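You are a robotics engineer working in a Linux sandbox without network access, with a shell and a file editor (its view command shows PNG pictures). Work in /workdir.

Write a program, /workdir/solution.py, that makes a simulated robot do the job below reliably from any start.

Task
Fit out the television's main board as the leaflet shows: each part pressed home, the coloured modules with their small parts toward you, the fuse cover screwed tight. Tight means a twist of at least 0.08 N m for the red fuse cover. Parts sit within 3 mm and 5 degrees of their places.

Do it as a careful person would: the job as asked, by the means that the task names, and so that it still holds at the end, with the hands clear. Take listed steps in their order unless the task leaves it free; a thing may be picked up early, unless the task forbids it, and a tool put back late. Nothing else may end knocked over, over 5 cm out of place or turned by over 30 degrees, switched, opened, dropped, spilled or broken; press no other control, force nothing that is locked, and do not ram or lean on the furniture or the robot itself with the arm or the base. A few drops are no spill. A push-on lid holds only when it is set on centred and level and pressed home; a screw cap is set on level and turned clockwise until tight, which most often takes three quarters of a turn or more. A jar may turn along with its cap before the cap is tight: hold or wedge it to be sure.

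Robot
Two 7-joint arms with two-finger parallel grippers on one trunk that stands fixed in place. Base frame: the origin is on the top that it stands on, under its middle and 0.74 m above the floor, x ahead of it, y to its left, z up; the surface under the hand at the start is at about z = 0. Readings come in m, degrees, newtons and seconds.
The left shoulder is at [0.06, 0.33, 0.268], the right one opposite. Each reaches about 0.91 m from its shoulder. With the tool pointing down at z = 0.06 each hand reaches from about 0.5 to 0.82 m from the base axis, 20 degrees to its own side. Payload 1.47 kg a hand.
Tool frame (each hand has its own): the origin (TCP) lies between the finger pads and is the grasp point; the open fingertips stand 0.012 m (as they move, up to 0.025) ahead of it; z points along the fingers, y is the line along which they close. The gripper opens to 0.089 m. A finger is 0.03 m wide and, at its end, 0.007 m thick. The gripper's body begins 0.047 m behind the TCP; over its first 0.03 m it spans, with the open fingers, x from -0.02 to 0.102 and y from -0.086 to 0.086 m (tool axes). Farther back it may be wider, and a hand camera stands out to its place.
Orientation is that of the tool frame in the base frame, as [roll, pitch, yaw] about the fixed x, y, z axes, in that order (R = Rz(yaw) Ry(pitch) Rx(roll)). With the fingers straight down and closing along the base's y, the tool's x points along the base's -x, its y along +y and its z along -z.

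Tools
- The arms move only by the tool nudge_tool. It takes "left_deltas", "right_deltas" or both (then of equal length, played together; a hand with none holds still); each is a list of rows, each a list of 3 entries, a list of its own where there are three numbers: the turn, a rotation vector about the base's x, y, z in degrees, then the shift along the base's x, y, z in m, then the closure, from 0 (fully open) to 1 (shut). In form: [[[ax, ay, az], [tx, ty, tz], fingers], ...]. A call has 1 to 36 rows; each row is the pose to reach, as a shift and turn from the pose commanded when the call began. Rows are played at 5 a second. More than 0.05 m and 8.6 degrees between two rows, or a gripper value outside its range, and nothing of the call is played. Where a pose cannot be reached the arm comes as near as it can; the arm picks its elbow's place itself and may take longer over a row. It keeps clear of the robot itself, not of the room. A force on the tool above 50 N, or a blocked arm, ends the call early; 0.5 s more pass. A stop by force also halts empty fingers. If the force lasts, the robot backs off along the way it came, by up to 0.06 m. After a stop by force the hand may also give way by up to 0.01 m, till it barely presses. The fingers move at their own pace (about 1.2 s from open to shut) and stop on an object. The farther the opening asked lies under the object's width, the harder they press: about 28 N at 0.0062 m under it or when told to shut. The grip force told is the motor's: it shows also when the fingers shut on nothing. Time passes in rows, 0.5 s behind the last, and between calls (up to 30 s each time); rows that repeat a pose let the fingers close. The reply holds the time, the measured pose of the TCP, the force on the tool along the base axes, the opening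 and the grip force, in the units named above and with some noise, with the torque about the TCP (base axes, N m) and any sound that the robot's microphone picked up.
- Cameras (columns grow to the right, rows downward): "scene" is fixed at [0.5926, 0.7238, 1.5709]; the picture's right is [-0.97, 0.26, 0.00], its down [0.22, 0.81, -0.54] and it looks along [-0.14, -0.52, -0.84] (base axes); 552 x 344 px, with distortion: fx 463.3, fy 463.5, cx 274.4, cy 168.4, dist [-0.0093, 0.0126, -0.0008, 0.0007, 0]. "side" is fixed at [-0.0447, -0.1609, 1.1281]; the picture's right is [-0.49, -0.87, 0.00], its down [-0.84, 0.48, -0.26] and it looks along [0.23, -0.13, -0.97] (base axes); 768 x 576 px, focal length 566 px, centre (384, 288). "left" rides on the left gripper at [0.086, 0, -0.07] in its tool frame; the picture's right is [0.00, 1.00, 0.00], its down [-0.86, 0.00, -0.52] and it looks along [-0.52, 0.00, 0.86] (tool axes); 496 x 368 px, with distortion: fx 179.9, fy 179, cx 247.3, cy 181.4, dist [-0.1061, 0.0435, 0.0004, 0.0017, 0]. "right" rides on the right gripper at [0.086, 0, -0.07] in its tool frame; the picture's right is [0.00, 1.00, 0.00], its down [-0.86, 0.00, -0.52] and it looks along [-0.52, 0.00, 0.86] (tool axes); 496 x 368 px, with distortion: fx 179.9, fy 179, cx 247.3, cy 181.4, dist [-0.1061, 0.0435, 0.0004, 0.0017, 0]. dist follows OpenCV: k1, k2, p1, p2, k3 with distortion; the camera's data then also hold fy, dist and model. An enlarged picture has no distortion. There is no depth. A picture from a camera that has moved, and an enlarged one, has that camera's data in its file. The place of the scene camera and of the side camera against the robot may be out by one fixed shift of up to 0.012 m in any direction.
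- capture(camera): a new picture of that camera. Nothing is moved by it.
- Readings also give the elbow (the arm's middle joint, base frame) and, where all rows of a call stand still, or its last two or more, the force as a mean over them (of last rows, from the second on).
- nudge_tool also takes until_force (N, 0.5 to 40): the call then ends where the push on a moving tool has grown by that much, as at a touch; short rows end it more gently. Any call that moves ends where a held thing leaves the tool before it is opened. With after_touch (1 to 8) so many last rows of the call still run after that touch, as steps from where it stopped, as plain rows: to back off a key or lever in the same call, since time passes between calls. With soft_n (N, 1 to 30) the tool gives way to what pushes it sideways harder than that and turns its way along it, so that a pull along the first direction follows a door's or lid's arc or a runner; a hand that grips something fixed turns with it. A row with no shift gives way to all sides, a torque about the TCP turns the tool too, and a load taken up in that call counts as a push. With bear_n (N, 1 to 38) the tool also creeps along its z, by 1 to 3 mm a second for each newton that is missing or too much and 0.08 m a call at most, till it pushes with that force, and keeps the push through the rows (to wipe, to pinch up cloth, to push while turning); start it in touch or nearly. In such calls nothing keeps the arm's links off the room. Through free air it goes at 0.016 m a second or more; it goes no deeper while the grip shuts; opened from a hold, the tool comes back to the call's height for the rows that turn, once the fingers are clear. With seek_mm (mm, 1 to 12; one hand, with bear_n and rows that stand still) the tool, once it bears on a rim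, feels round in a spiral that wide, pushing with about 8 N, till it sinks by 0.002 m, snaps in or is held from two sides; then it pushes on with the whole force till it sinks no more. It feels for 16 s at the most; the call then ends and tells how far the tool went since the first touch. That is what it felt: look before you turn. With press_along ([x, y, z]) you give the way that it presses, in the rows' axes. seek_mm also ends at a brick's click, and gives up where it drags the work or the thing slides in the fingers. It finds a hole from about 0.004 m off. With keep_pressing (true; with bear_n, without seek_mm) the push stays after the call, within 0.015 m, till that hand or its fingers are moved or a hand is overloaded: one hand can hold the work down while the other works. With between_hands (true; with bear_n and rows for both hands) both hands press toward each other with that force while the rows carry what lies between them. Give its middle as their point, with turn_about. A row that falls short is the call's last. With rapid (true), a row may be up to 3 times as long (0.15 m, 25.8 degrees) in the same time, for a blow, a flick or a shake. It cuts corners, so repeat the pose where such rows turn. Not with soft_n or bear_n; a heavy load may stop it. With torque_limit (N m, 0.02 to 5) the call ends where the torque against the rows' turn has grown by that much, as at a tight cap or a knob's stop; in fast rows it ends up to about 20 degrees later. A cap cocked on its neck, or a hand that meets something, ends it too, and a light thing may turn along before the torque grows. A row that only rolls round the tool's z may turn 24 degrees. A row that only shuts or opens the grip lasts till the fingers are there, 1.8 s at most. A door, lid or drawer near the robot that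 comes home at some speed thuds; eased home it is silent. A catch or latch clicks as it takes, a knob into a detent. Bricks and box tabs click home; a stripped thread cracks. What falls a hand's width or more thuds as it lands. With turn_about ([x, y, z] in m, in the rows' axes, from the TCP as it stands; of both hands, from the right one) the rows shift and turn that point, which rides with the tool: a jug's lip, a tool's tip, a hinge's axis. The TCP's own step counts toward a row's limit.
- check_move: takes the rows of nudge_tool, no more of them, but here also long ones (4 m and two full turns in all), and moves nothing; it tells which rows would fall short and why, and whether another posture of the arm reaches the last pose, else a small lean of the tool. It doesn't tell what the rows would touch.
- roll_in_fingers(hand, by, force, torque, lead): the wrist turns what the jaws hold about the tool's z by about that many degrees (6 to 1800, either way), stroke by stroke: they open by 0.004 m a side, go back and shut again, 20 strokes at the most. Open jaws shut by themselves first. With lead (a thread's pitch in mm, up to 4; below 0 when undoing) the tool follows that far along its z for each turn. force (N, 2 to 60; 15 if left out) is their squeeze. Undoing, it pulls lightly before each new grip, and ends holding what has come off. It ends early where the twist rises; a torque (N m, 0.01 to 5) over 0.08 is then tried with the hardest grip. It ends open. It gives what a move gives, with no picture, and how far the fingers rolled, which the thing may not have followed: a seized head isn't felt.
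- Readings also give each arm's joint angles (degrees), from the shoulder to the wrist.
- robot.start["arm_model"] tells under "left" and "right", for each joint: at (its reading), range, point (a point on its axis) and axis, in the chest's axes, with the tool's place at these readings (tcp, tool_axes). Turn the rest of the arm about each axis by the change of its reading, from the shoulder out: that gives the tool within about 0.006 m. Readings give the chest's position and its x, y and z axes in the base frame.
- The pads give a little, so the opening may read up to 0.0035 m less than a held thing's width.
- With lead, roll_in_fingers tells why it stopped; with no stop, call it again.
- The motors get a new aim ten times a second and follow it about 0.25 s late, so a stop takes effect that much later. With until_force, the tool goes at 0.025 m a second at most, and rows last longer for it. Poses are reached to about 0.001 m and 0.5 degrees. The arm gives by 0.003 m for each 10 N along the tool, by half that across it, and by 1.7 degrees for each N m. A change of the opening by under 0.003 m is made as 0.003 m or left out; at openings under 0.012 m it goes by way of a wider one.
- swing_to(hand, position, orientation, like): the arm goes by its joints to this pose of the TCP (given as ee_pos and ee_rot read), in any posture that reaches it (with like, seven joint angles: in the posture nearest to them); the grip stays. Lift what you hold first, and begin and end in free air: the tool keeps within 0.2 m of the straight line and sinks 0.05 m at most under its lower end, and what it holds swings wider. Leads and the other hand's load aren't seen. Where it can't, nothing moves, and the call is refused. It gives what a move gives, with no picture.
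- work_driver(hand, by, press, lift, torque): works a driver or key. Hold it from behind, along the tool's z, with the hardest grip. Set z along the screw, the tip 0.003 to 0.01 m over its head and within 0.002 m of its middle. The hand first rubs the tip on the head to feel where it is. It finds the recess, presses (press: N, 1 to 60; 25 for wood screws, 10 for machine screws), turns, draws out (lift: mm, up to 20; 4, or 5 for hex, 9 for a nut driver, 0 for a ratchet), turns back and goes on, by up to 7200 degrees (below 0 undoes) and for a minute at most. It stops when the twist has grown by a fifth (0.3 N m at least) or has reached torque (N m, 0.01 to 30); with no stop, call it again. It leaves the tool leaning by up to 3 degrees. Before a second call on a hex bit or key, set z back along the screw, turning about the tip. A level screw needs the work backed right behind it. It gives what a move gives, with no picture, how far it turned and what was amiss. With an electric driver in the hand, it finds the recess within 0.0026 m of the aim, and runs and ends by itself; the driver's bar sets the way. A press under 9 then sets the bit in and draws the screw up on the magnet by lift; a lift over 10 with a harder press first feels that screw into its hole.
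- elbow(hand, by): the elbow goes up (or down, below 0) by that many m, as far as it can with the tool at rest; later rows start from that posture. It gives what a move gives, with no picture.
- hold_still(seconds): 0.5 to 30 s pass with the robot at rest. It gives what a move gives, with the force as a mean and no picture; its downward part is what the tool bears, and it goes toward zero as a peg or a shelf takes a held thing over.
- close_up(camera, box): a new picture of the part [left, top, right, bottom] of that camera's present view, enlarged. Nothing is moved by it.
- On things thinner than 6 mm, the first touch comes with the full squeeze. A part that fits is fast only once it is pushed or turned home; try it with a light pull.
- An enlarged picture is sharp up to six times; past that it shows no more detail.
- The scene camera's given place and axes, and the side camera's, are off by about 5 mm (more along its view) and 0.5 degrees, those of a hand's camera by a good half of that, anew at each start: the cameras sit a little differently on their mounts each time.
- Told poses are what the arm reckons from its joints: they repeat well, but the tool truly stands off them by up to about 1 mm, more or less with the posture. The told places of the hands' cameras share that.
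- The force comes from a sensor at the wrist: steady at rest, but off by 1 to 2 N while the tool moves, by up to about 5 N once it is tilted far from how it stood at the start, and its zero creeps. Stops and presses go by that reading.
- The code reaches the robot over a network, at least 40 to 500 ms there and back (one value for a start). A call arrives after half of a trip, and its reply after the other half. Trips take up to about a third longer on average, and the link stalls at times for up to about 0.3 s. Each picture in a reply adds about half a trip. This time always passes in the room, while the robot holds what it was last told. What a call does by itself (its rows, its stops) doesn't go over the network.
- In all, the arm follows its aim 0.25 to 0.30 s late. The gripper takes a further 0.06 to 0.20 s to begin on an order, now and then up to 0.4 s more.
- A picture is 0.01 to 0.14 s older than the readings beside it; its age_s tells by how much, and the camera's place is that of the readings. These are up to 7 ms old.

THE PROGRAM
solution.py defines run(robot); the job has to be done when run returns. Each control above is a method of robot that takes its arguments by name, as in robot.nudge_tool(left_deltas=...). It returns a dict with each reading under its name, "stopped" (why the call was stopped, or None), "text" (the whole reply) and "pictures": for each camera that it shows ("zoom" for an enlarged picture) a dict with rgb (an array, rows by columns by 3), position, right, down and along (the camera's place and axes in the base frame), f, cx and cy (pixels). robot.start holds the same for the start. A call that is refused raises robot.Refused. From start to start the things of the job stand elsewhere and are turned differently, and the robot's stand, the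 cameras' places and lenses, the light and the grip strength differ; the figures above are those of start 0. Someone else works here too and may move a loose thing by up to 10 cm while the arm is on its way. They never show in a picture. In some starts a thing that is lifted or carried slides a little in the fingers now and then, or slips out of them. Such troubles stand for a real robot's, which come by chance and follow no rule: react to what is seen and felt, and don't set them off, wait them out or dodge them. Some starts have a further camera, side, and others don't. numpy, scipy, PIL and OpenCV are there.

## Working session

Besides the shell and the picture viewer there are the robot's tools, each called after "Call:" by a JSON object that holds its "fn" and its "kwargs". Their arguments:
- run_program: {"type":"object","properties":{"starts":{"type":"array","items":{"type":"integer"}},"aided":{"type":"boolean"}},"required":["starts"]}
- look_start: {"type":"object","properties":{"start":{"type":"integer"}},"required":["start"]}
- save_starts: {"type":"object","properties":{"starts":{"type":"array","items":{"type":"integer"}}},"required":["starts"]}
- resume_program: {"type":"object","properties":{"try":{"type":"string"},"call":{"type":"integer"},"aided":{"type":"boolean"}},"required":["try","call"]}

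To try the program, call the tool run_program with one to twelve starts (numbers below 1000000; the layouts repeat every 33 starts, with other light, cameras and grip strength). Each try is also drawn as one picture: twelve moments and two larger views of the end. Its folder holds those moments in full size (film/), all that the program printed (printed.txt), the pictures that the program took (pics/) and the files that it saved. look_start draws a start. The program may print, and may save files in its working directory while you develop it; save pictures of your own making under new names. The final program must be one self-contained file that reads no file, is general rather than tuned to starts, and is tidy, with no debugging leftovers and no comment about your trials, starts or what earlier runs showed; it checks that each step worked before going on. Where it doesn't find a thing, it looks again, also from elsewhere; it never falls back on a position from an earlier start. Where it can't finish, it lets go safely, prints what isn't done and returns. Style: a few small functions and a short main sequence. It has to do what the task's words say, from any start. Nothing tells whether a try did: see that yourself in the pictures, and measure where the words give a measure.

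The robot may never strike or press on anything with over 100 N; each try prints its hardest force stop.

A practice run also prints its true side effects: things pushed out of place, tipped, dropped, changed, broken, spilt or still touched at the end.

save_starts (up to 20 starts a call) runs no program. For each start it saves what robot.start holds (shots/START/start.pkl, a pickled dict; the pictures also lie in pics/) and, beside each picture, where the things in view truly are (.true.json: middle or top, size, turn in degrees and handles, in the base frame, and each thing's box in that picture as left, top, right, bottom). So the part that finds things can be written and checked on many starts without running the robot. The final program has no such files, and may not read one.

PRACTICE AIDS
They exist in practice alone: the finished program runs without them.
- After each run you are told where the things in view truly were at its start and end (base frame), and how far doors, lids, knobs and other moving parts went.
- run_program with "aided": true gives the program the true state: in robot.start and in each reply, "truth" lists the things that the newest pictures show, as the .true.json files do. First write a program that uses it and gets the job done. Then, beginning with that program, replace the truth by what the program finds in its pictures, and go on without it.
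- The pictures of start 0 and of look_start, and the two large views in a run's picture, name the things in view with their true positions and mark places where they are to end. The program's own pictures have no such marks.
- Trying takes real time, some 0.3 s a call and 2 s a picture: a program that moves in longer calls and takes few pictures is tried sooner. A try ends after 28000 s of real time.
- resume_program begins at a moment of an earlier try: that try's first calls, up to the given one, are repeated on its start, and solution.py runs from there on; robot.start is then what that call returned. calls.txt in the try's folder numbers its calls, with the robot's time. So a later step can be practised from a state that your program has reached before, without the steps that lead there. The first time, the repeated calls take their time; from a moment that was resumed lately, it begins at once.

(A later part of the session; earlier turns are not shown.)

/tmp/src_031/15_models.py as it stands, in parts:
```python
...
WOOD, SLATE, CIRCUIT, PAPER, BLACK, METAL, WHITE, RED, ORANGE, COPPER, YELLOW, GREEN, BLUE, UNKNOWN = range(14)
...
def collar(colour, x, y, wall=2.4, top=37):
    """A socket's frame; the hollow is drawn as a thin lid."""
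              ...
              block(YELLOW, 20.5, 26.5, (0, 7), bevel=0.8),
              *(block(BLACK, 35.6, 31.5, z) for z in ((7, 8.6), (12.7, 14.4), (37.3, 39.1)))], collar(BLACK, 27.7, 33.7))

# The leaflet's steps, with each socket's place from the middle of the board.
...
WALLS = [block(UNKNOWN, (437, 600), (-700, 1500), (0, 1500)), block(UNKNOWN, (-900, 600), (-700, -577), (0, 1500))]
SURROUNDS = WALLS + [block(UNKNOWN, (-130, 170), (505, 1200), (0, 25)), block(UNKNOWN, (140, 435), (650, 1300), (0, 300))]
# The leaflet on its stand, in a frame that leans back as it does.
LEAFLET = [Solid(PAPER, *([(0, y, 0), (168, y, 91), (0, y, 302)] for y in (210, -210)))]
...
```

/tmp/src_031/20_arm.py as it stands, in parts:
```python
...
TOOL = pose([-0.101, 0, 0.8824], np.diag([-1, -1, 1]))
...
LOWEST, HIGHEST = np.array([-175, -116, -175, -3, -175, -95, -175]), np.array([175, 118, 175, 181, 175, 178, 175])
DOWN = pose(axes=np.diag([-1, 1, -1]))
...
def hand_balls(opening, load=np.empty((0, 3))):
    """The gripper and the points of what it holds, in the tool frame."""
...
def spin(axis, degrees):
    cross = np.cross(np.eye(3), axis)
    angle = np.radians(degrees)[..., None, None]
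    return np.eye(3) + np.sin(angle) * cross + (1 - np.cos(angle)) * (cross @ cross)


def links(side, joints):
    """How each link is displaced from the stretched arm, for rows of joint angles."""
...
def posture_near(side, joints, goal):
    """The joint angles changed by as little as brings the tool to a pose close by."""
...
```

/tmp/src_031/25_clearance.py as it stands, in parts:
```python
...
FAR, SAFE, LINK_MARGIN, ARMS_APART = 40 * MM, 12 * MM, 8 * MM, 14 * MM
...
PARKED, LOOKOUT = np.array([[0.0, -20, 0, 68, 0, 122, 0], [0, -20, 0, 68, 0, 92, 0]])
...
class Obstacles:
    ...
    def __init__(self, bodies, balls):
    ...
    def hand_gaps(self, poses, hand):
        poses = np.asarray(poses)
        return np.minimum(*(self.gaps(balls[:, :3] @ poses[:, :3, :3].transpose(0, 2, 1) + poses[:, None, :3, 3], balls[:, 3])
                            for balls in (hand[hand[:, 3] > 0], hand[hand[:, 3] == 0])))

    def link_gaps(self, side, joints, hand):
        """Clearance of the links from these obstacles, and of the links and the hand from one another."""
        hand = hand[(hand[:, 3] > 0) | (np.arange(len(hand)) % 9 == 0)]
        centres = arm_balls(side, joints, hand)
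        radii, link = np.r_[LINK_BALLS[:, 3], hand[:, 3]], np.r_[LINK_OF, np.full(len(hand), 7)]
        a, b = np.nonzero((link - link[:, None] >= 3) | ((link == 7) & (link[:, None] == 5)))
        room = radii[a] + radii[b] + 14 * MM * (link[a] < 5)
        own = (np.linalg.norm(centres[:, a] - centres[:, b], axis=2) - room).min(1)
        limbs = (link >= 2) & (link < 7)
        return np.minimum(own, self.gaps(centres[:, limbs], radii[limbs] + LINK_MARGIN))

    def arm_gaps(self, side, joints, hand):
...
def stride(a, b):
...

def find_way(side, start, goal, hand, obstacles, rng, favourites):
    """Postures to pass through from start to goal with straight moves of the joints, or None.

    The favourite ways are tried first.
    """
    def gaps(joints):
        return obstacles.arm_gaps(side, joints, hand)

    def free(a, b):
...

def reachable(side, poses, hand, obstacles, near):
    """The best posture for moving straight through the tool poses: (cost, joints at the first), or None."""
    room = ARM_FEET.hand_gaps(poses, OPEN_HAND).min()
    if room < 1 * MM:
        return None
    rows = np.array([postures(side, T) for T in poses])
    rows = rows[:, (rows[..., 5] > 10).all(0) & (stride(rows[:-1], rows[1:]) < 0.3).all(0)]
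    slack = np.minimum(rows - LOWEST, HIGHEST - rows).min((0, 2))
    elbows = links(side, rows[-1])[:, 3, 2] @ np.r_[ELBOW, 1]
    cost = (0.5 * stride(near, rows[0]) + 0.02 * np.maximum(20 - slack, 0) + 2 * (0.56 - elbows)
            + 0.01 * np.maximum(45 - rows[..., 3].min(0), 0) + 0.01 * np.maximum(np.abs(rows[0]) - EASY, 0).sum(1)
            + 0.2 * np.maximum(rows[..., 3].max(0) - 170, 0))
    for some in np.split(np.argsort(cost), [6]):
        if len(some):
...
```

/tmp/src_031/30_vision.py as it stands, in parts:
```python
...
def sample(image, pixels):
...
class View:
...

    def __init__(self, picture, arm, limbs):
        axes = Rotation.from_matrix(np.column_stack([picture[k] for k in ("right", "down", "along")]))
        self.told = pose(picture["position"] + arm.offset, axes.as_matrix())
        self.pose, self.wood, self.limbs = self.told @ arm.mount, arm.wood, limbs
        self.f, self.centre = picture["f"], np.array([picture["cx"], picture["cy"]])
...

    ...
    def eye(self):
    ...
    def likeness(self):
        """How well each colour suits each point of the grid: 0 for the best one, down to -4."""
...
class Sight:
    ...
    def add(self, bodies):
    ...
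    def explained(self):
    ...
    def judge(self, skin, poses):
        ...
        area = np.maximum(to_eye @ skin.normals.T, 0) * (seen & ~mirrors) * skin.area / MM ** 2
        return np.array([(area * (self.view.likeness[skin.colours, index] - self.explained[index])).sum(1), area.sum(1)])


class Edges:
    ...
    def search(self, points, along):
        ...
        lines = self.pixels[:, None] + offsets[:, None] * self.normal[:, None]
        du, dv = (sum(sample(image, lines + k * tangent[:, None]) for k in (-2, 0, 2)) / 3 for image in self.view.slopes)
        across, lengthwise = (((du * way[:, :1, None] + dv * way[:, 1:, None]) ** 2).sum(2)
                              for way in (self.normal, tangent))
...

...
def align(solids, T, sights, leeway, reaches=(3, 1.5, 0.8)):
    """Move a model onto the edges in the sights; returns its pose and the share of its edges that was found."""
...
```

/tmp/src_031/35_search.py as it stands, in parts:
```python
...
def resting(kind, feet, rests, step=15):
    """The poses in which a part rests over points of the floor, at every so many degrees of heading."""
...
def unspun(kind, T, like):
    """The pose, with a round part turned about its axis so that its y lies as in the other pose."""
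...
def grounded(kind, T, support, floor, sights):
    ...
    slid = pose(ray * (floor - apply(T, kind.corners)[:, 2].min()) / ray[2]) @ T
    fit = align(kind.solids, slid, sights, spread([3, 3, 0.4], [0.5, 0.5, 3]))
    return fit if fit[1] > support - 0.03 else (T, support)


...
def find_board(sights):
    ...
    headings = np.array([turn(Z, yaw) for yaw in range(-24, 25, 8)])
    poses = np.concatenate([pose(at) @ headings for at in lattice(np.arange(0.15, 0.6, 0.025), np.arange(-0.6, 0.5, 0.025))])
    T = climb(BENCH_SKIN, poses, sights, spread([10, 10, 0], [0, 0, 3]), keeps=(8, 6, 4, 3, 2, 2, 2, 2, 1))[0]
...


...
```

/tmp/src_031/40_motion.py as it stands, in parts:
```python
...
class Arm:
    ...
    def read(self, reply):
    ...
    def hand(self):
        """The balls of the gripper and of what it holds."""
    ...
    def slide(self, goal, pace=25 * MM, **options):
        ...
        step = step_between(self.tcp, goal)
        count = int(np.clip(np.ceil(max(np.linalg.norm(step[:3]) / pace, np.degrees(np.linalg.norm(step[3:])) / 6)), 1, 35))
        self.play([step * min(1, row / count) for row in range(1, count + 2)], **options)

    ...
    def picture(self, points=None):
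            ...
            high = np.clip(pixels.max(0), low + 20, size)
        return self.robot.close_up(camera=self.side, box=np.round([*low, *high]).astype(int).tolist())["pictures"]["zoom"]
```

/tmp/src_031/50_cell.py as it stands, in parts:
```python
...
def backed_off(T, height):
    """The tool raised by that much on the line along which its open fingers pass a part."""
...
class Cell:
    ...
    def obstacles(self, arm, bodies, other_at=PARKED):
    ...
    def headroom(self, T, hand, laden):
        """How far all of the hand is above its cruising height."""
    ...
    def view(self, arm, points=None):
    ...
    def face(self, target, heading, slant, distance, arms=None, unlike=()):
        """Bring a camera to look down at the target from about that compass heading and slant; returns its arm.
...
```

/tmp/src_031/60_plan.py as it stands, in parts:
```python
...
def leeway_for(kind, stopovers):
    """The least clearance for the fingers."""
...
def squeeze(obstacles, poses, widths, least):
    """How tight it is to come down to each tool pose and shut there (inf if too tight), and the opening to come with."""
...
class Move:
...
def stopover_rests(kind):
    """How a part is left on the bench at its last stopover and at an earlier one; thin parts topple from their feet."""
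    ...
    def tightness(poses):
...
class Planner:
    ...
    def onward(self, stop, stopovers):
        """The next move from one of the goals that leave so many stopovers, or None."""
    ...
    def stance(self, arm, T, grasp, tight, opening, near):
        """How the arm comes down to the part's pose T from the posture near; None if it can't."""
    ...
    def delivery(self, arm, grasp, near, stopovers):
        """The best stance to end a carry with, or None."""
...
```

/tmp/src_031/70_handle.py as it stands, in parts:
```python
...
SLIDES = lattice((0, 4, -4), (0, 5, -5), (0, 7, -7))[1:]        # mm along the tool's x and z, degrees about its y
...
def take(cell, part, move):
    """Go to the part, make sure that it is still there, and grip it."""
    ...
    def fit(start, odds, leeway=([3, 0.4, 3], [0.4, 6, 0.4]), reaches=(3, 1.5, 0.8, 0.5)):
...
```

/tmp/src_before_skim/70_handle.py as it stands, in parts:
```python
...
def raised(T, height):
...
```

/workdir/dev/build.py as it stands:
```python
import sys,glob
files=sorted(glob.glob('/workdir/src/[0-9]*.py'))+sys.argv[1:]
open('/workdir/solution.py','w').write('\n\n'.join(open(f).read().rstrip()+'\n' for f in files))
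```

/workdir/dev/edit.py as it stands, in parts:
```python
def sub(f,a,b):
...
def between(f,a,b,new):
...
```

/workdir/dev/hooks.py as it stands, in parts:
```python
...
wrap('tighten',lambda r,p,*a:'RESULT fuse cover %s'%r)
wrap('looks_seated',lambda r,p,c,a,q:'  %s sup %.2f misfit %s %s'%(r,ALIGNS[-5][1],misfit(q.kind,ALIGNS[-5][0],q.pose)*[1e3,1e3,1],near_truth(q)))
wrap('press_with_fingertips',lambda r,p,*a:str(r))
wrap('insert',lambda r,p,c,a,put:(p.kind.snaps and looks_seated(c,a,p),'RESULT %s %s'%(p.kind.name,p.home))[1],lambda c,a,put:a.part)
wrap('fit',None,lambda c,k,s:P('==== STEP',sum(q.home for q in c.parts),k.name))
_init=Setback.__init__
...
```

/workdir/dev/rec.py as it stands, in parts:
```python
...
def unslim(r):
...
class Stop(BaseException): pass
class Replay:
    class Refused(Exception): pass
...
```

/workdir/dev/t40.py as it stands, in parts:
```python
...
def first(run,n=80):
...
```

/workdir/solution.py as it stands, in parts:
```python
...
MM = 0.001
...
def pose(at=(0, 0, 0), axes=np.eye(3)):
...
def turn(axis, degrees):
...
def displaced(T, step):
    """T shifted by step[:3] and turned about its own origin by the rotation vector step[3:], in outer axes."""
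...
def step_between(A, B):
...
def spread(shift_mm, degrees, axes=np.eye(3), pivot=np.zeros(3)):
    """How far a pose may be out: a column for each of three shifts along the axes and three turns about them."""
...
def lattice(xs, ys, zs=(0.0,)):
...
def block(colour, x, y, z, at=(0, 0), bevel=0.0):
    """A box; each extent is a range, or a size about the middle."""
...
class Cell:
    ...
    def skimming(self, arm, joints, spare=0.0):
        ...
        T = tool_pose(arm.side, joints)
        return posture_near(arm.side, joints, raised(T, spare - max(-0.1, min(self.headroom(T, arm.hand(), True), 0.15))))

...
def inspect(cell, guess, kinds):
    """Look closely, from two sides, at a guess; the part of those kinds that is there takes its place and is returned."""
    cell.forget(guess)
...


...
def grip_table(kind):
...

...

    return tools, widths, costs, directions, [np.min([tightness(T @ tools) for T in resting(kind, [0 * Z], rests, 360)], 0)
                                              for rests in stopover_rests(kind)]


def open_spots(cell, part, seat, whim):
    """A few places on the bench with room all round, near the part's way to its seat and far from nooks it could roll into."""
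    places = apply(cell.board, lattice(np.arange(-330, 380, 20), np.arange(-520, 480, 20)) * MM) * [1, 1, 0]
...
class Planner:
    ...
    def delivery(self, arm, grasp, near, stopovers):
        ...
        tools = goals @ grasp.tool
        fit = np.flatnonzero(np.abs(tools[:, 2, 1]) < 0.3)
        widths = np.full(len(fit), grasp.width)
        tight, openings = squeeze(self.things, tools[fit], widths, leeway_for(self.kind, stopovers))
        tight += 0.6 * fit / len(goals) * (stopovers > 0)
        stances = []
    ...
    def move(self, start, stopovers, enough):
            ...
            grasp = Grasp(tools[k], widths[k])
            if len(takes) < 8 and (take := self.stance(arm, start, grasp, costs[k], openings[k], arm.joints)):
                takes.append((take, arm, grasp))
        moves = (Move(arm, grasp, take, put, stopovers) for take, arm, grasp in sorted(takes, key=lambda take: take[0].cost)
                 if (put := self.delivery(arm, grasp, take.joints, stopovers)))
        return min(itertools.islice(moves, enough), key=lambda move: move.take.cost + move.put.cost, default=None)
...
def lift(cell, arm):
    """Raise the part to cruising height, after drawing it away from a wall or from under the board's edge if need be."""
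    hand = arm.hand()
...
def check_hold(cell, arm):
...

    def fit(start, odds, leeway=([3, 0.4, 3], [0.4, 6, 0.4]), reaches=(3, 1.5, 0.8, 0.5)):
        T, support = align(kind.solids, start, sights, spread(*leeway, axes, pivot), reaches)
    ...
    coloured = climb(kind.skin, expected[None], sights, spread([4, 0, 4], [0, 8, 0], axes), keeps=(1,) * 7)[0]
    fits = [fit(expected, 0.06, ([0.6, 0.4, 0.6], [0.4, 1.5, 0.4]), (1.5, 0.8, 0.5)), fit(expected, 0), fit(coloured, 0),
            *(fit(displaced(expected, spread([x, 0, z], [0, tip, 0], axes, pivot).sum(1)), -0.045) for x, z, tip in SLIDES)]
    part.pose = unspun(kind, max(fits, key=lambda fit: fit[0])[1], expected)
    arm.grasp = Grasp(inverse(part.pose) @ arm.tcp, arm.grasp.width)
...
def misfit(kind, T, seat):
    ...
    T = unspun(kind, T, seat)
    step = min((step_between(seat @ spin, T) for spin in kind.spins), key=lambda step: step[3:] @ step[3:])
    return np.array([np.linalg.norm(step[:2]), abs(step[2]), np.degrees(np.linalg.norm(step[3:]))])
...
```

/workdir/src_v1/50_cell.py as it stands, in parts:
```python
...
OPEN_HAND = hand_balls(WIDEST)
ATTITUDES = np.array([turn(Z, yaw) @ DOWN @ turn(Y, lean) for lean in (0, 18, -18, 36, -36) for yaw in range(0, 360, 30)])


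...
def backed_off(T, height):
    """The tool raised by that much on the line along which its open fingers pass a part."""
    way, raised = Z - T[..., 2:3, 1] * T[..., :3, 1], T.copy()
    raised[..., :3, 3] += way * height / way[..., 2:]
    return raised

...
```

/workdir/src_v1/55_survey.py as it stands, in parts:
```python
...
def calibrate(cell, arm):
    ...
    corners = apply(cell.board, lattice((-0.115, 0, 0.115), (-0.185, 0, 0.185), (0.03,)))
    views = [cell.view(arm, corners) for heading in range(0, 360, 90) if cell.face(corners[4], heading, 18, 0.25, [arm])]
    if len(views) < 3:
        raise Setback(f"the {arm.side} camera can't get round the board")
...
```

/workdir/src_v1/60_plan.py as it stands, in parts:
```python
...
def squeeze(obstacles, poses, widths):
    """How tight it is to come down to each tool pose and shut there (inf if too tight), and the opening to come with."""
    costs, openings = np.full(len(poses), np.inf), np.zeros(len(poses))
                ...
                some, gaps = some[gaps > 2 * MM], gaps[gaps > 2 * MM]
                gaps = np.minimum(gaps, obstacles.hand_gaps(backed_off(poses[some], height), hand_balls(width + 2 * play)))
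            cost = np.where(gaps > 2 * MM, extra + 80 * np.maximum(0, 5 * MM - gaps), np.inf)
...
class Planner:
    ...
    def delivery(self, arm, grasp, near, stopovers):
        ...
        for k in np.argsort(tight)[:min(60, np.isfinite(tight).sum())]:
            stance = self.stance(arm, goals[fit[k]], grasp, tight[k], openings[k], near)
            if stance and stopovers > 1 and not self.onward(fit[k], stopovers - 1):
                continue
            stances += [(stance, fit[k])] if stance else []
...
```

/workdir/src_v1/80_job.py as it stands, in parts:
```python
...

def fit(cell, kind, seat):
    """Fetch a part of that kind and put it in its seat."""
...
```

```bash
cd /workdir/dev; cat > /tmp/e.py <<'E'
from edit import *
sub('15_models.py','''              *(block(BLACK, 35.6, 31.5, z) for z in ((7, 8.6), (12.7, 14.4), (37.3, 39.1)))], collar(BLACK, 27.7, 33.7))''',
'''              *(block(BLACK, 35.6, 31.5, z) for z in ((7, 8.6), (12.7, 14.4), (37.3, 39.1)))],
             collar(BLACK, 27.7, 33.7))''')
sub('15_models.py','''SURROUNDS = WALLS + [block(UNKNOWN, (-130, 170), (505, 1200), (0, 25)), block(UNKNOWN, (140, 435), (650, 1300), (0, 300))]''',
'''SURROUNDS = WALLS + [block(UNKNOWN, (-130, 170), (505, 1200), (0, 25)),
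                     block(UNKNOWN, (140, 435), (650, 1300), (0, 300))]''')
sub('20_arm.py','''    angle = np.radians(degrees)[..., None, None]
    return np.eye(3) + np.sin(angle) * cross + (1 - np.cos(angle)) * (cross @ cross)''',
'''    radians = np.radians(degrees)[..., None, None]
    return np.eye(3) + np.sin(radians) * cross + (1 - np.cos(radians)) * (cross @ cross)''')
sub('25_clearance.py','''        poses = np.asarray(poses)
        return np.minimum(*(self.gaps(balls[:, :3] @ poses[:, :3, :3].transpose(0, 2, 1) + poses[:, None, :3, 3], balls[:, 3])
''','''        poses = np.asarray(poses)
        axes, places = poses[:, :3, :3].transpose(0, 2, 1), poses[:, None, :3, 3]
        return np.minimum(*(self.gaps(balls[:, :3] @ axes + places, balls[:, 3])
''')
sub('25_clearance.py','''        limbs = (link >= 2) & (link < 7)
        return np.minimum(own, self.gaps(centres[:, limbs], radii[limbs] + LINK_MARGIN))''',
'''        swung = (link >= 2) & (link < 7)
        return np.minimum(own, self.gaps(centres[:, swung], radii[swung] + LINK_MARGIN))''')
between('25_clearance.py','def find_way(','def reachable(','''def waypoints(side, start, goal, scatter, rng):
    """Postures with the hand before the robot, scattered by so many degrees round the way and above it."""
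    share = rng.choice([0, 0.25, 0.5, 0.75, 1], (160, 1))
    upward = rng.random((160, 1)) * scatter / 55
    nodes = (start + share * (goal - start)) * (1 - upward) + upward * PARKED
    nodes = np.clip(nodes + rng.normal(size=nodes.shape) * scatter * 0.6, LOWEST + 8, HIGHEST - 8)
    return nodes[(nodes[:, 1] > -55) & ((links(side, nodes)[:, 7] @ TOOL)[:, 0, 3] > 0.15)]


def shortest_way(nodes, free):
    """The nodes that lead from the first to the second by way of others, along free lines; or None."""
    length, checked = stride(nodes[:, None], nodes) + 0.1, set()
    length[:2, :2] = 0
    for _ in range(80):
        before = dijkstra(length, indices=1, return_predecessors=True)[1]
        way = [0]
        while way[-1] > 1 or len(way) == 1:
            way.append(before[way[-1]])
        if way[-1] < 0:
            break
        for a, b in zip(way, way[1:]):
            if (a, b) not in checked and not free(nodes[a], nodes[b]):
                length[a, b] = length[b, a] = 0
                break
            checked.add((a, b))
        else:
            return list(nodes[way[1:]])
    return None


def find_way(side, start, goal, hand, obstacles, rng, favourites):
    """Postures to pass through from start to goal with straight moves of the joints, or None.

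    The favourite ways are tried first.
    """
    def gaps(joints):
        return obstacles.arm_gaps(side, joints, hand)

    def free(a, b):
        line = np.linspace(a, b, 3 + int(stride(a, b) / (12 * MM)))
        need = np.minimum(SAFE, np.minimum(*(gap - 2 * MM + 0.1 * stride(end, line) for end, gap in ends)))
        return all((gaps(line[part]) >= need[part]).all() for part in np.s_[::4, :])

    ends = list(zip((start, goal), gaps(np.array([start, goal]))))
    for way in favourites:
        if all(map(free, [start, *way], way)):
            return way
    for scatter in (20, 35, 55):
        nodes = waypoints(side, start, goal, scatter, rng)
        if way := shortest_way(np.vstack([start, goal, nodes[gaps(nodes) > 2 * SAFE][:60]]), free):
            return way
    return None


''')
sub('30_vision.py','''    def __init__(self, picture, arm, limbs):''','''    def __init__(self, picture, arm, robot_bodies):''')
sub('30_vision.py','''self.pose, self.wood, self.limbs = self.told @ arm.mount, arm.wood, limbs''','''self.pose, self.wood, self.limbs = self.told @ arm.mount, arm.wood, robot_bodies''')
sub('30_vision.py','''        return np.array([(area * (self.view.likeness[skin.colours, index] - self.explained[index])).sum(1), area.sum(1)])''',
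'''        gain = self.view.likeness[skin.colours, index] - self.explained[index]
        return np.array([(area * gain).sum(1), area.sum(1)])''')
sub('30_vision.py','''        du, dv = (sum(sample(image, lines + k * tangent[:, None]) for k in (-2, 0, 2)) / 3 for image in self.view.slopes)''',
'''        du, dv = (sum(sample(image, lines + k * tangent[:, None]) for k in (-2, 0, 2)) / 3
                  for image in self.view.slopes)''')
s=open('/workdir/src/35_search.py').read(); open('/workdir/src/35_search.py','w').write(s.replace('trials','shaken'))
sub('35_search.py','''    poses = np.concatenate([pose(at) @ headings for at in lattice(np.arange(0.15, 0.6, 0.025), np.arange(-0.6, 0.5, 0.025))])''',
'''    places = lattice(np.arange(0.15, 0.6, 0.025), np.arange(-0.6, 0.5, 0.025))
    poses = np.concatenate([pose(at) @ headings for at in places])''')
sub('35_search.py','''    fit = align(kind.solids, slid, sights, spread([3, 3, 0.4], [0.5, 0.5, 3]))
    return fit if fit[1] > support - 0.03 else (T, support)''','''    slid, found = align(kind.solids, slid, sights, spread([3, 3, 0.4], [0.5, 0.5, 3]))
    return (slid, found) if found > support - 0.03 else (T, support)''')
sub('40_motion.py','''        count = int(np.clip(np.ceil(max(np.linalg.norm(step[:3]) / pace, np.degrees(np.linalg.norm(step[3:])) / 6)), 1, 35))
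''','''        rows = max(np.linalg.norm(step[:3]) / pace, np.degrees(np.linalg.norm(step[3:])) / 6)
        count = int(np.clip(np.ceil(rows), 1, 35))
''')
sub('40_motion.py','''        return self.robot.close_up(camera=self.side, box=np.round([*low, *high]).astype(int).tolist())["pictures"]["zoom"]''',
'''        box = np.round([*low, *high]).astype(int).tolist()
        return self.robot.close_up(camera=self.side, box=box)["pictures"]["zoom"]''')
sub('50_cell.py','''ATTITUDES = np.array([turn(Z, yaw) @ DOWN @ turn(Y, lean) for lean in (0, 18, -18, 36, -36) for yaw in range(0, 360, 30)])''',
'''ATTITUDES = np.array([turn(Z, yaw) @ DOWN @ turn(Y, lean)
                      for lean in (0, 18, -18, 36, -36) for yaw in range(0, 360, 30)])''')
sub('50_cell.py','''    way, raised = Z - T[..., 2:3, 1] * T[..., :3, 1], T.copy()
    raised[..., :3, 3] += way * height / way[..., 2:]
    return raised''','''    way, out = Z - T[..., 2:3, 1] * T[..., :3, 1], T.copy()
    out[..., :3, 3] += way * height / way[..., 2:]
    return out''')
sub('50_cell.py','''        return posture_near(arm.side, joints, raised(T, spare - max(-0.1, min(self.headroom(T, arm.hand(), True), 0.15))))''',
'''        excess = np.clip(self.headroom(T, arm.hand(), True), -0.1, 0.15)
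        return posture_near(arm.side, joints, raised(T, spare - excess))''')
sub('55_survey.py','''    views = [cell.view(arm, corners) for heading in range(0, 360, 90) if cell.face(corners[4], heading, 18, 0.25, [arm])]''',
'''    views = [cell.view(arm, corners) for heading in range(0, 360, 90)
             if cell.face(corners[4], heading, 18, 0.25, [arm])]''')
sub('55_survey.py','''"""Look closely, from two sides, at a guess; the part of those kinds that is there takes its place and is returned."""''',
'''"""Look closely at a guess from two sides; a part of those kinds found there takes its place and is returned."""''')
sub('60_plan.py','''    """How tight it is to come down to each tool pose and shut there (inf if too tight), and the opening to come with."""''',
'''    """How tight it is to come down to each tool pose and shut there (inf if too tight), and the opening to use."""''')
sub('60_plan.py','''                gaps = np.minimum(gaps, obstacles.hand_gaps(backed_off(poses[some], height), hand_balls(width + 2 * play)))''',
'''                above = backed_off(poses[some], height)
                gaps = np.minimum(gaps, obstacles.hand_gaps(above, hand_balls(width + 2 * play)))''')
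sub('60_plan.py','''    return tools, widths, costs, directions, [np.min([tightness(T @ tools) for T in resting(kind, [0 * Z], rests, 360)], 0)
                                              for rests in stopover_rests(kind)]''',
'''    tight = [np.min([tightness(T @ tools) for T in resting(kind, [0 * Z], rests, 360)], 0)
             for rests in stopover_rests(kind)]
    return tools, widths, costs, directions, tight''')
sub('60_plan.py','''"""A few places on the bench with room all round, near the part's way to its seat and far from nooks it could roll into."""''',
'''"""A few places on the bench with room all round, near the part's way to its seat and far from any nook."""''')
sub('60_plan.py','''        fit = np.flatnonzero(np.abs(tools[:, 2, 1]) < 0.3)
        widths = np.full(len(fit), grasp.width)
        tight, openings = squeeze(self.things, tools[fit], widths, leeway_for(self.kind, stopovers))
        tight += 0.6 * fit / len(goals) * (stopovers > 0)''','''        level = np.flatnonzero(np.abs(tools[:, 2, 1]) < 0.3)
        widths = np.full(len(level), grasp.width)
        tight, openings = squeeze(self.things, tools[level], widths, leeway_for(self.kind, stopovers))
        tight += 0.6 * level / len(goals) * (stopovers > 0)''')
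sub('60_plan.py','''            stance = self.stance(arm, goals[fit[k]], grasp, tight[k], openings[k], near)
            if stance and (stopovers != 2 or self.onward(fit[k], 2)):
                stances.append((stance, fit[k]))''','''            stance = self.stance(arm, goals[level[k]], grasp, tight[k], openings[k], near)
            if stance and (stopovers != 2 or self.onward(level[k], 2)):
                stances.append((stance, level[k]))''')
sub('60_plan.py','''            if len(takes) < 8 and (take := self.stance(arm, start, grasp, costs[k], openings[k], arm.joints)):
                takes.append((take, arm, grasp))
        moves = (Move(arm, grasp, take, put, stopovers) for take, arm, grasp in sorted(takes, key=lambda take: take[0].cost)
                 if (put := self.delivery(arm, grasp, take.joints, stopovers)))''',
'''            if len(takes) < 8 and (stance := self.stance(arm, start, grasp, costs[k], openings[k], arm.joints)):
                takes.append((stance, arm, grasp))
        takes.sort(key=lambda option: option[0].cost)
        moves = (Move(arm, grasp, stance, put, stopovers) for stance, arm, grasp in takes
                 if (put := self.delivery(arm, grasp, stance.joints, stopovers)))''')
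sub('70_handle.py','''    """Raise the part to cruising height, after drawing it away from a wall or from under the board's edge if need be."""''',
'''    """Raise the part to cruising height, first drawing it from a wall or from under the board's edge if need be."""''')
sub('70_handle.py','''    def fit(start, odds, leeway''','''    def rate(start, odds, leeway''')
sub('70_handle.py','''    fits = [fit(expected, 0.06, ([0.6, 0.4, 0.6], [0.4, 1.5, 0.4]), (1.5, 0.8, 0.5)), fit(expected, 0), fit(coloured, 0),
            *(fit(displaced(expected, spread([x, 0, z], [0, tip, 0], axes, pivot).sum(1)), -0.045) for x, z, tip in SLIDES)]
    part.pose = unspun(kind, max(fits, key=lambda fit: fit[0])[1], expected)''',
'''    slid = [displaced(expected, spread([x, 0, z], [0, tip, 0], axes, pivot).sum(1)) for x, z, tip in SLIDES]
    options = [rate(expected, 0.06, ([0.6, 0.4, 0.6], [0.4, 1.5, 0.4]), (1.5, 0.8, 0.5)), rate(expected, 0),
               rate(coloured, 0), *(rate(T, -0.045) for T in slid)]
    part.pose = unspun(kind, max(options, key=lambda option: option[0])[1], expected)''')
sub('75_fasten.py','''    step = min((step_between(seat @ spin, T) for spin in kind.spins), key=lambda step: step[3:] @ step[3:])''',
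'''    step = min((step_between(way, T) for way in seat @ kind.spins), key=lambda step: step[3:] @ step[3:])''')
sub('80_job.py','def fit(cell, kind, seat):','def install(cell, kind, seat):')
sub('90_main.py','            fit(cell, kind,','            install(cell, kind,')
E
PYTHONPATH=. python3 /tmp/e.py; cd ..; sed -i "s/^wrap('fit',/wrap('install',/" dev/hooks.py; awk 'length>120{print FILENAME":"FNR": "length}' src/*.py; python3 dev/build.py; python3 -c "import ast;ast.parse(open('solution.py').read())"
cat > dev/same.py <<'E'
# replays a recorded try on the present solution.py and checks that it gives the same calls
import sys,types,time,numpy as np
from rec import *
run=sys.argv[1]
class Check(Replay):
    def __getattr__(s,name):
        def f(**kw):
            s.k+=1
            if s.k>=len(s.R): raise Stop(('end',s.k))
            n,k,r=s.R[s.k]
            if n!=name or repr(k)!=repr(kw): raise Stop(('differs',s.k,n,name,k,kw))
            if isinstance(r,str): raise s.Refused(r)
            return unslim(r)
        return f
m=types.ModuleType('sol'); sys.modules['sol']=m; G=m.__dict__
exec(compile(open('/workdir/solution.py').read(),'sol','exec'),G)
robot=Check(run)
ins=G['insert']
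def insert(c,a,put):
    p=a.part; ins(c,a,put)
    if p.kind.snaps: G['looks_seated'](c,a,p)
G['insert']=insert
try: G['run'](robot); print('same to the end',robot.k,len(robot.R)-1)
except Stop as e: print(str(e)[:1500])
print(time.process_time())
E
export OMP_NUM_THREADS=1 OPENBLAS_NUM_THREADS=1; cd dev; (timeout 560 python3 same.py 031_start461 & timeout 560 python3 same.py 031_start455; wait)
```

```text
same to the end 1805 1805
353.378274072
same to the end 2093 2093
413.280269127
```

```bash
cd /workdir; python3 dev/build.py dev/hooks.py
```

```text
(no output)
```

Call:
{"fn": "run_program", "kwargs": {"starts": [462,463,464,465,466,467,468,469]}}

```text
start 462: the program ran to its end; ended at 3130 s after 1609 calls; force stops 0; side effects: none; picture: runs/032_start462/film.png
truly, at the start (base frame, m): long fuse middle [0.237, -0.675, 0.022], turned -90.0 degrees; copper shield can middle [0.037, -0.096, 0.027], turned 6.0 degrees; copper shield can middle [0.466, -0.112, 0.027], turned -21.0 degrees; red plug-in module middle [0.297, -0.008, 0.032], turned -90.0 degrees; yellow plug-in module middle [0.237, 0.078, 0.032], turned -90.0 degrees; blue plug-in module middle [0.357, 0.078, 0.032], turned -90.0 degrees; green plug-in module middle [0.357, -0.008, 0.032], turned -90.0 degrees; white plug-in module middle [0.297, 0.078, 0.032], turned -90.0 degrees; tuner module middle [0.44, 0.119, 0.009], turned 94.0 degrees; orange relay middle [0.094, -0.433, 0.009], turned 73.0 degrees; orange relay middle [0.557, -0.543, 0.009], turned 178.0 degrees; flyback transformer middle [0.529, -0.655, 0.016], turned -70.0 degrees; power transformer middle [0.116, -0.67, 0.018], turned -19.0 degrees; smoothing capacitor middle [0.325, -0.511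, 0.012], turned -81.0 degrees; smoothing capacitor middle [0.464, -0.471, 0.012], turned 134.0 degrees; heat sink middle [0.456, -0.244, 0.009], turned 50.0 degrees
truly, at the end (base frame, m): copper shield can middle [0.315, -0.168, 0.055], turned 90.0 degrees; copper shield can middle [0.315, -0.245, 0.055], turned -90.0 degrees; red plug-in module middle [0.382, -0.165, 0.054], turned -90.0 degrees; yellow plug-in module middle [0.382, -0.231, 0.054], turned -90.0 degrees; blue plug-in module middle [0.382, -0.299, 0.054], turned -90.0 degrees; green plug-in module middle [0.315, -0.168, 0.054], turned -90.0 degrees; white plug-in module middle [0.315, -0.245, 0.054], turned -90.0 degrees; tuner module middle [0.244, -0.17, 0.053], turned 90.0 degrees; orange relay middle [0.244, -0.235, 0.047], turned 90.0 degrees; orange relay middle [0.244, -0.281, 0.047], turned 90.0 degrees; flyback transformer middle [0.382, -0.418, 0.059], turned 90.0 degrees; power transformer middle [0.244, -0.408, 0.052], turned 90.0 degrees; smoothing capacitor middle [0.315, -0.368, 0.049], turned 89.0 degrees; smoothing capacitor middle [0.315, -0.42, 0.049], turned 55.0 degrees; heat sink middle [0.315, -0.312, 0.045], turned 90.0 degrees; heat sink middle [0.382, -0.36, 0.045], turned 90.0 degrees

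start 463: the program ran to its end; ended at 3360 s after 1771 calls; force stops 0; side effects: none; picture: runs/032_start463/film.png
truly, at the start (base frame, m): copper shield can middle [0.508, -0.008, 0.027], turned -175.0 degrees; copper shield can middle [0.422, 0.305, 0.027], turned 103.0 degrees; red plug-in module middle [0.347, 0.142, 0.032], turned -90.0 degrees; yellow plug-in module middle [0.287, 0.228, 0.032], turned -90.0 degrees; blue plug-in module middle [0.407, 0.228, 0.032], turned -90.0 degrees; green plug-in module middle [0.407, 0.142, 0.032], turned -90.0 degrees; white plug-in module middle [0.347, 0.228, 0.032], turned -90.0 degrees; tuner module middle [0.521, 0.165, 0.009], turned 40.0 degrees; orange relay middle [0.229, -0.278, 0.009], turned 101.0 degrees; orange relay middle [0.52, -0.463, 0.009], turned -133.0 degrees; flyback transformer middle [0.525, -0.389, 0.016], turned -82.0 degrees; power transformer middle [0.678, -0.437, 0.018], turned 46.0 degrees; smoothing capacitor middle [0.294, -0.601, 0.012], turned -118.0 degrees; smoothing capacitor middle [0.535, -0.221, 0.012], turned 78.0 degrees; heat sink middle [0.207, -0.333, 0.009], turned 10.0 degrees; heat sink middle [0.535, -0.124, 0.009], turned -162.0 degrees
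truly, at the end (base frame, m): copper shield can middle [0.365, -0.095, 0.055], turned -90.0 degrees; copper shield can middle [0.365, -0.018, 0.055], turned 90.0 degrees; red plug-in module middle [0.432, -0.015, 0.054], turned -90.0 degrees; yellow plug-in module middle [0.432, -0.082, 0.054], turned -90.0 degrees; blue plug-in module middle [0.432, -0.149, 0.054], turned -90.0 degrees; green plug-in module middle [0.365, -0.018, 0.054], turned -90.0 degrees; white plug-in module middle [0.365, -0.095, 0.055], turned -90.0 degrees; tuner module middle [0.294, -0.02, 0.053], turned -90.0 degrees; orange relay middle [0.294, -0.085, 0.047], turned -90.0 degrees; orange relay middle [0.294, -0.132, 0.047], turned 90.0 degrees; flyback transformer middle [0.432, -0.268, 0.059], turned 90.0 degrees; power transformer middle [0.294, -0.258, 0.052], turned -90.0 degrees; smoothing capacitor middle [0.365, -0.27, 0.049], turned 120.0 degrees; smoothing capacitor middle [0.365, -0.218, 0.049], turned -95.0 degrees; heat sink middle [0.365, -0.162, 0.045], turned -90.0 degrees; heat sink middle [0.432, -0.21, 0.045], turned -90.0 degrees

start 464: the program ran to its end; ended at 3348 s after 1889 calls; force stops 0; side effects: none; picture: runs/032_start464/film.png
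truly, at the start (base frame, m): long fuse middle [0.287, -0.325, 0.022], turned -90.0 degrees; copper shield can middle [0.5, 0.511, 0.027], turned 97.0 degrees; copper shield can middle [0.131, 0.475, 0.027], turned -122.0 degrees; red plug-in module middle [0.347, 0.342, 0.032], turned -90.0 degrees; yellow plug-in module middle [0.287, 0.428, 0.032], turned -90.0 degrees; blue plug-in module middle [0.407, 0.428, 0.032], turned -90.0 degrees; green plug-in module middle [0.407, 0.342, 0.032], turned -90.0 degrees; white plug-in module middle [0.347, 0.428, 0.032], turned -90.0 degrees; tuner module middle [0.406, 0.272, 0.012], turned -86.0 degrees; orange relay middle [0.131, -0.213, 0.009], turned 38.0 degrees; orange relay middle [0.666, -0.209, 0.009], turned 136.0 degrees; flyback transformer middle [0.353, -0.177, 0.022], turned -105.0 degrees; power transformer middle [0.399, -0.428, 0.018], turned -68.0 degrees; smoothing capacitor middle [0.505, -0.127, 0.012], turned 19.0 degrees; smoothing capacitor middle [0.422, -0.245, 0.013], turned 131.0 degrees; heat sink middle [0.483, -0.049, 0.009], turned 165.0 degrees
truly, at the end (base frame, m): long fuse middle [0.294, 0.015, 0.046], turned -56.0 degrees; copper shield can middle [0.365, 0.105, 0.055], turned 90.0 degrees; copper shield can middle [0.365, 0.182, 0.055], turned -90.0 degrees; red plug-in module middle [0.432, 0.185, 0.054], turned -90.0 degrees; yellow plug-in module middle [0.432, 0.118, 0.054], turned -90.0 degrees; blue plug-in module middle [0.432, 0.051, 0.054], turned -90.0 degrees; green plug-in module middle [0.365, 0.182, 0.054], turned -90.0 degrees; white plug-in module middle [0.365, 0.105, 0.054], turned -90.0 degrees; tuner module middle [0.295, 0.18, 0.053], turned 90.0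 degrees; orange relay middle [0.294, 0.115, 0.047], turned -90.0 degrees; orange relay middle [0.294, 0.068, 0.047], turned 90.0 degrees; flyback transformer middle [0.432, -0.068, 0.059], turned -90.0 degrees; power transformer middle [0.294, -0.058, 0.052], turned -90.0 degrees; smoothing capacitor middle [0.365, -0.018, 0.049], turned 63.0 degrees; smoothing capacitor middle [0.365, -0.07, 0.049], turned 101.0 degrees; heat sink middle [0.432, -0.01, 0.045], turned -90.0 degrees

start 465: the program ran to its end; ended at 3375 s after 1872 calls; force stops 5, the hardest at 56 N; side effects: none; picture: runs/032_start465/film.png
truly, at the start (base frame, m): copper shield can middle [0.583, 0.071, 0.027], turned -144.0 degrees; copper shield can middle [0.161, -0.051, 0.027], turned -34.0 degrees; red plug-in module middle [0.347, -0.058, 0.032], turned -90.0 degrees; yellow plug-in module middle [0.287, 0.028, 0.032], turned -90.0 degrees; blue plug-in module middle [0.407, 0.028, 0.032], turned -90.0 degrees; green plug-in module middle [0.407, -0.058, 0.032], turned -90.0 degrees; white plug-in module middle [0.347, 0.028, 0.032], turned -90.0 degrees; tuner module middle [0.106, 0.078, 0.009], turned -54.0 degrees; orange relay middle [0.211, -0.707, 0.009], turned -177.0 degrees; orange relay middle [0.166, -0.399, 0.009], turned 40.0 degrees; flyback transformer middle [0.597, -0.681, 0.016], turned -125.0 degrees; power transformer middle [0.456, -0.628, 0.018], turned -149.0 degrees; smoothing capacitor middle [0.458, -0.79, 0.012], turned 56.0 degrees; smoothing capacitor middle [0.364, -0.8, 0.013], turned -116.0 degrees; heat sink middle [0.61, -0.758, 0.009], turned 147.0 degrees; heat sink middle [0.154, -0.569, 0.009], turned -141.0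 degrees
truly, at the end (base frame, m): copper shield can middle [0.365, -0.218, 0.055], turned 90.0 degrees; copper shield can middle [0.365, -0.295, 0.055], turned -90.0 degrees; red plug-in module middle [0.432, -0.215, 0.054], turned -90.0 degrees; yellow plug-in module middle [0.432, -0.282, 0.054], turned -90.0 degrees; blue plug-in module middle [0.432, -0.349, 0.054], turned -90.0 degrees; green plug-in module middle [0.365, -0.218, 0.054], turned -89.0 degrees; white plug-in module middle [0.366, -0.295, 0.054], turned -90.0 degrees; tuner module middle [0.295, -0.22, 0.053], turned -90.0 degrees; orange relay middle [0.294, -0.331, 0.048], turned 91.0 degrees; orange relay middle [0.294, -0.285, 0.047], turned -90.0 degrees; flyback transformer middle [0.433, -0.468, 0.059], turned 90.0 degrees; power transformer middle [0.294, -0.458, 0.052], turned -90.0 degrees; smoothing capacitor middle [0.365, -0.418, 0.049], turned 62.0 degrees; smoothing capacitor middle [0.365, -0.47, 0.049], turned 165.0 degrees; heat sink middle [0.365, -0.362, 0.045], turned -90.0 degrees; heat sink middle [0.432, -0.41, 0.045], turned -90.0 degrees

start 466: the program ran to its end; ended at 2981 s after 1839 calls; force stops 0; side effects: none; picture: runs/032_start466/film.png
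truly, at the start (base frame, m): long fuse middle [0.237, -0.325, 0.022], turned -90.0 degrees; copper shield can middle [0.231, 0.501, 0.027], turned 5.0 degrees; copper shield can middle [0.505, 0.494, 0.027], turned 64.0 degrees; red plug-in module middle [0.297, 0.342, 0.032], turned -90.0 degrees; yellow plug-in module middle [0.237, 0.428, 0.032], turned -90.0 degrees; blue plug-in module middle [0.357, 0.428, 0.032], turned -90.0 degrees; green plug-in module middle [0.357, 0.342, 0.032], turned -90.0 degrees; white plug-in module middle [0.297, 0.428, 0.032], turned -90.0 degrees; tuner module middle [0.454, 0.175, 0.009], turned 89.0 degrees; orange relay middle [0.073, 0.07, 0.009], turned -74.0 degrees; orange relay middle [0.498, -0.247, 0.009], turned 165.0 degrees; flyback transformer middle [0.427, -0.241, 0.016], turned -27.0 degrees; power transformer middle [0.133, -0.112, 0.018], turned 89.0 degrees; smoothing capacitor middle [0.559, -0.205, 0.012], turned 116.0 degrees; smoothing capacitor middle [0.195, -0.158, 0.012], turned -93.0 degrees; heat sink middle [0.457, -0.027, 0.009], turned 147.0 degrees
truly, at the end (base frame, m): long fuse middle [0.244, 0.015, 0.046], turned -92.0 degrees; copper shield can middle [0.315, 0.105, 0.055], turned 90.0 degrees; copper shield can middle [0.315, 0.182, 0.055], turned 90.0 degrees; red plug-in module middle [0.382, 0.185, 0.054], turned -90.0 degrees; yellow plug-in module middle [0.382, 0.118, 0.054], turned -90.0 degrees; blue plug-in module middle [0.382, 0.051, 0.054], turned -90.0 degrees; green plug-in module middle [0.315, 0.182, 0.054], turned -90.0 degrees; white plug-in module middle [0.315, 0.105, 0.054], turned -89.0 degrees; tuner module middle [0.244, 0.18, 0.053], turned 90.0 degrees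; orange relay middle [0.244, 0.115, 0.047], turned 90.0 degrees; orange relay middle [0.244, 0.068, 0.047], turned 90.0 degrees; flyback transformer middle [0.382, -0.068, 0.059], turned -90.0 degrees; power transformer middle [0.244, -0.058, 0.052], turned 90.0 degrees; smoothing capacitor middle [0.315, -0.07, 0.049], turned 71.0 degrees; smoothing capacitor middle [0.315, -0.018, 0.049], turned 124.0 degrees; heat sink middle [0.382, -0.01, 0.045], turned -90.0 degrees

start 467: the program ran to its end; ended at 3070 s after 1876 calls; force stops 0; side effects: none; picture: runs/032_start467/film.png
truly, at the start (base frame, m): long fuse middle [0.287, -0.475, 0.022], turned -90.0 degrees; copper shield can middle [0.188, 0.281, 0.027], turned -161.0 degrees; copper shield can middle [0.481, 0.196, 0.027], turned 1.0 degrees; red plug-in module middle [0.347, 0.192, 0.032], turned -90.0 degrees; yellow plug-in module middle [0.287, 0.278, 0.032], turned -90.0 degrees; blue plug-in module middle [0.407, 0.278, 0.032], turned -90.0 degrees; green plug-in module middle [0.407, 0.192, 0.032], turned -90.0 degrees; white plug-in module middle [0.347, 0.278, 0.032], turned -90.0 degrees; tuner module middle [0.212, -0.07, 0.009], turned 152.0 degrees; orange relay middle [0.434, -0.411, 0.009], turned 15.0 degrees; orange relay middle [0.189, -0.542, 0.009], turned 151.0 degrees; flyback transformer middle [0.607, -0.417, 0.016], turned 110.0 degrees; power transformer middle [0.523, -0.312, 0.018], turned 167.0 degrees; smoothing capacitor middle [0.493, -0.456, 0.012], turned -51.0 degrees; smoothing capacitor middle [0.216, -0.195, 0.012], turned -99.0 degrees; heat sink middle [0.422, -0.536, 0.009], turned -61.0 degrees
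truly, at the end (base frame, m): long fuse middle [0.294, -0.135, 0.046], turned -32.0 degrees; copper shield can middle [0.365, 0.032, 0.055], turned -90.0 degrees; copper shield can middle [0.365, -0.045, 0.055], turned -90.0 degrees; red plug-in module middle [0.432, 0.036, 0.054], turned -90.0 degrees; yellow plug-in module middle [0.432, -0.032, 0.054], turned -90.0 degrees; blue plug-in module middle [0.432, -0.099, 0.054], turned -90.0 degrees; green plug-in module middle [0.365, 0.032, 0.054], turned -90.0 degrees; white plug-in module middle [0.365, -0.045, 0.054], turned -90.0 degrees; tuner module middle [0.294, 0.03, 0.053], turned -90.0 degrees; orange relay middle [0.294, -0.035, 0.047], turned -89.0 degrees; orange relay middle [0.294, -0.082, 0.047], turned 90.0 degrees; flyback transformer middle [0.432, -0.218, 0.059], turned 90.0 degrees; power transformer middle [0.294, -0.208, 0.052], turned 90.0 degrees; smoothing capacitor middle [0.365, -0.22, 0.049], turned -33.0 degrees; smoothing capacitor middle [0.365, -0.168, 0.049], turned -123.0 degrees; heat sink middle [0.432, -0.16, 0.045], turned 90.0 degrees

start 468: the program ran to its end; ended at 3702 s after 1963 calls; force stops 0; side effects: none; picture: runs/032_start468/film.png
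truly, at the start (base frame, m): long fuse middle [0.287, -0.325, 0.022], turned -90.0 degrees; copper shield can middle [0.388, 0.523, 0.027], turned -159.0 degrees; copper shield can middle [0.515, 0.153, 0.027], turned -97.0 degrees; red plug-in module middle [0.347, 0.342, 0.032], turned -90.0 degrees; yellow plug-in module middle [0.287, 0.428, 0.032], turned -90.0 degrees; blue plug-in module middle [0.407, 0.428, 0.032], turned -90.0 degrees; green plug-in module middle [0.407, 0.342, 0.032], turned -90.0 degrees; white plug-in module middle [0.347, 0.428, 0.032], turned -90.0 degrees; tuner module middle [0.46, 0.343, 0.009], turned 74.0 degrees; orange relay middle [0.5, -0.389, 0.009], turned 171.0 degrees; orange relay middle [0.131, -0.053, 0.009], turned 155.0 degrees; flyback transformer middle [0.217, 0.061, 0.016], turned 153.0 degrees; power transformer middle [0.505, 0.043, 0.018], turned -109.0 degrees; smoothing capacitor middle [0.579, -0.258, 0.012], turned -23.0 degrees; smoothing capacitor middle [0.182, -0.279, 0.012], turned -178.0 degrees; heat sink middle [0.24, -0.035, 0.009], turned 72.0 degrees
truly, at the end (base frame, m): long fuse middle [0.294, 0.015, 0.046], turned -58.0 degrees; copper shield can middle [0.365, 0.182, 0.055], turned 90.0 degrees; copper shield can middle [0.365, 0.105, 0.055], turned -90.0 degrees; red plug-in module middle [0.432, 0.185, 0.054], turned -90.0 degrees; yellow plug-in module middle [0.432, 0.118, 0.054], turned -90.0 degrees; blue plug-in module middle [0.433, 0.051, 0.054], turned -90.0 degrees; green plug-in module middle [0.365, 0.182, 0.054], turned -90.0 degrees; white plug-in module middle [0.365, 0.105, 0.054], turned -90.0 degrees; tuner module middle [0.294, 0.18, 0.053], turned -90.0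 degrees; orange relay middle [0.294, 0.068, 0.047], turned 90.0 degrees; orange relay middle [0.294, 0.115, 0.047], turned -90.0 degrees; flyback transformer middle [0.432, -0.068, 0.059], turned -90.0 degrees; power transformer middle [0.294, -0.058, 0.052], turned -90.0 degrees; smoothing capacitor middle [0.365, -0.07, 0.049], turned 145.0 degrees; smoothing capacitor middle [0.365, -0.018, 0.049], turned -60.0 degrees; heat sink middle [0.365, 0.038, 0.045], turned -90.0 degrees

start 469: the program ran to its end; ended at 3158 s after 1859 calls; force stops 0; side effects: none; picture: runs/032_start469/film.png
truly, at the start (base frame, m): long fuse middle [0.287, -0.525, 0.022], turned -90.0 degrees; copper shield can middle [0.495, 0.092, 0.027], turned 9.0 degrees; copper shield can middle [0.213, -0.02, 0.027], turned 11.0 degrees; red plug-in module middle [0.347, 0.142, 0.032], turned -90.0 degrees; yellow plug-in module middle [0.287, 0.228, 0.032], turned -90.0 degrees; blue plug-in module middle [0.407, 0.228, 0.032], turned -90.0 degrees; green plug-in module middle [0.407, 0.142, 0.032], turned -90.0 degrees; white plug-in module middle [0.347, 0.228, 0.032], turned -90.0 degrees; tuner module middle [0.205, 0.299, 0.009], turned 69.0 degrees; orange relay middle [0.515, -0.397, 0.009], turned -178.0 degrees; orange relay middle [0.491, -0.547, 0.009], turned -137.0 degrees; flyback transformer middle [0.603, -0.422, 0.016], turned -142.0 degrees; power transformer middle [0.515, -0.31, 0.018], turned -111.0 degrees; smoothing capacitor middle [0.16, -0.129, 0.012], turned -165.0 degrees; smoothing capacitor middle [0.109, -0.467, 0.012], turned 111.0 degrees; heat sink middle [0.463, -0.44, 0.009], turned -70.0 degrees
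truly, at the end (base frame, m): long fuse middle [0.294, -0.185, 0.046], turned -39.0 degrees; copper shield can middle [0.365, -0.018, 0.055], turned -90.0 degrees; copper shield can middle [0.365, -0.095, 0.055], turned -90.0 degrees; red plug-in module middle [0.432, -0.015, 0.054], turned -90.0 degrees; yellow plug-in module middle [0.432, -0.082, 0.054], turned -89.0 degrees; blue plug-in module middle [0.434, -0.149, 0.054], turned -90.0 degrees; green plug-in module middle [0.365, -0.018, 0.054], turned -91.0 degrees; white plug-in module middle [0.365, -0.095, 0.054], turned -90.0 degrees; tuner module middle [0.294, -0.02, 0.053], turned -90.0 degrees; orange relay middle [0.294, -0.085, 0.047], turned -90.0 degrees; orange relay middle [0.294, -0.132, 0.047], turned 90.0 degrees; flyback transformer middle [0.432, -0.268, 0.059], turned 90.0 degrees; power transformer middle [0.294, -0.258, 0.052], turned -90.0 degrees; smoothing capacitor middle [0.365, -0.218, 0.049], turned -28.0 degrees; smoothing capacitor middle [0.365, -0.27, 0.049], turned -6.0 degrees; heat sink middle [0.432, -0.21, 0.045], turned 90.0 degrees
```

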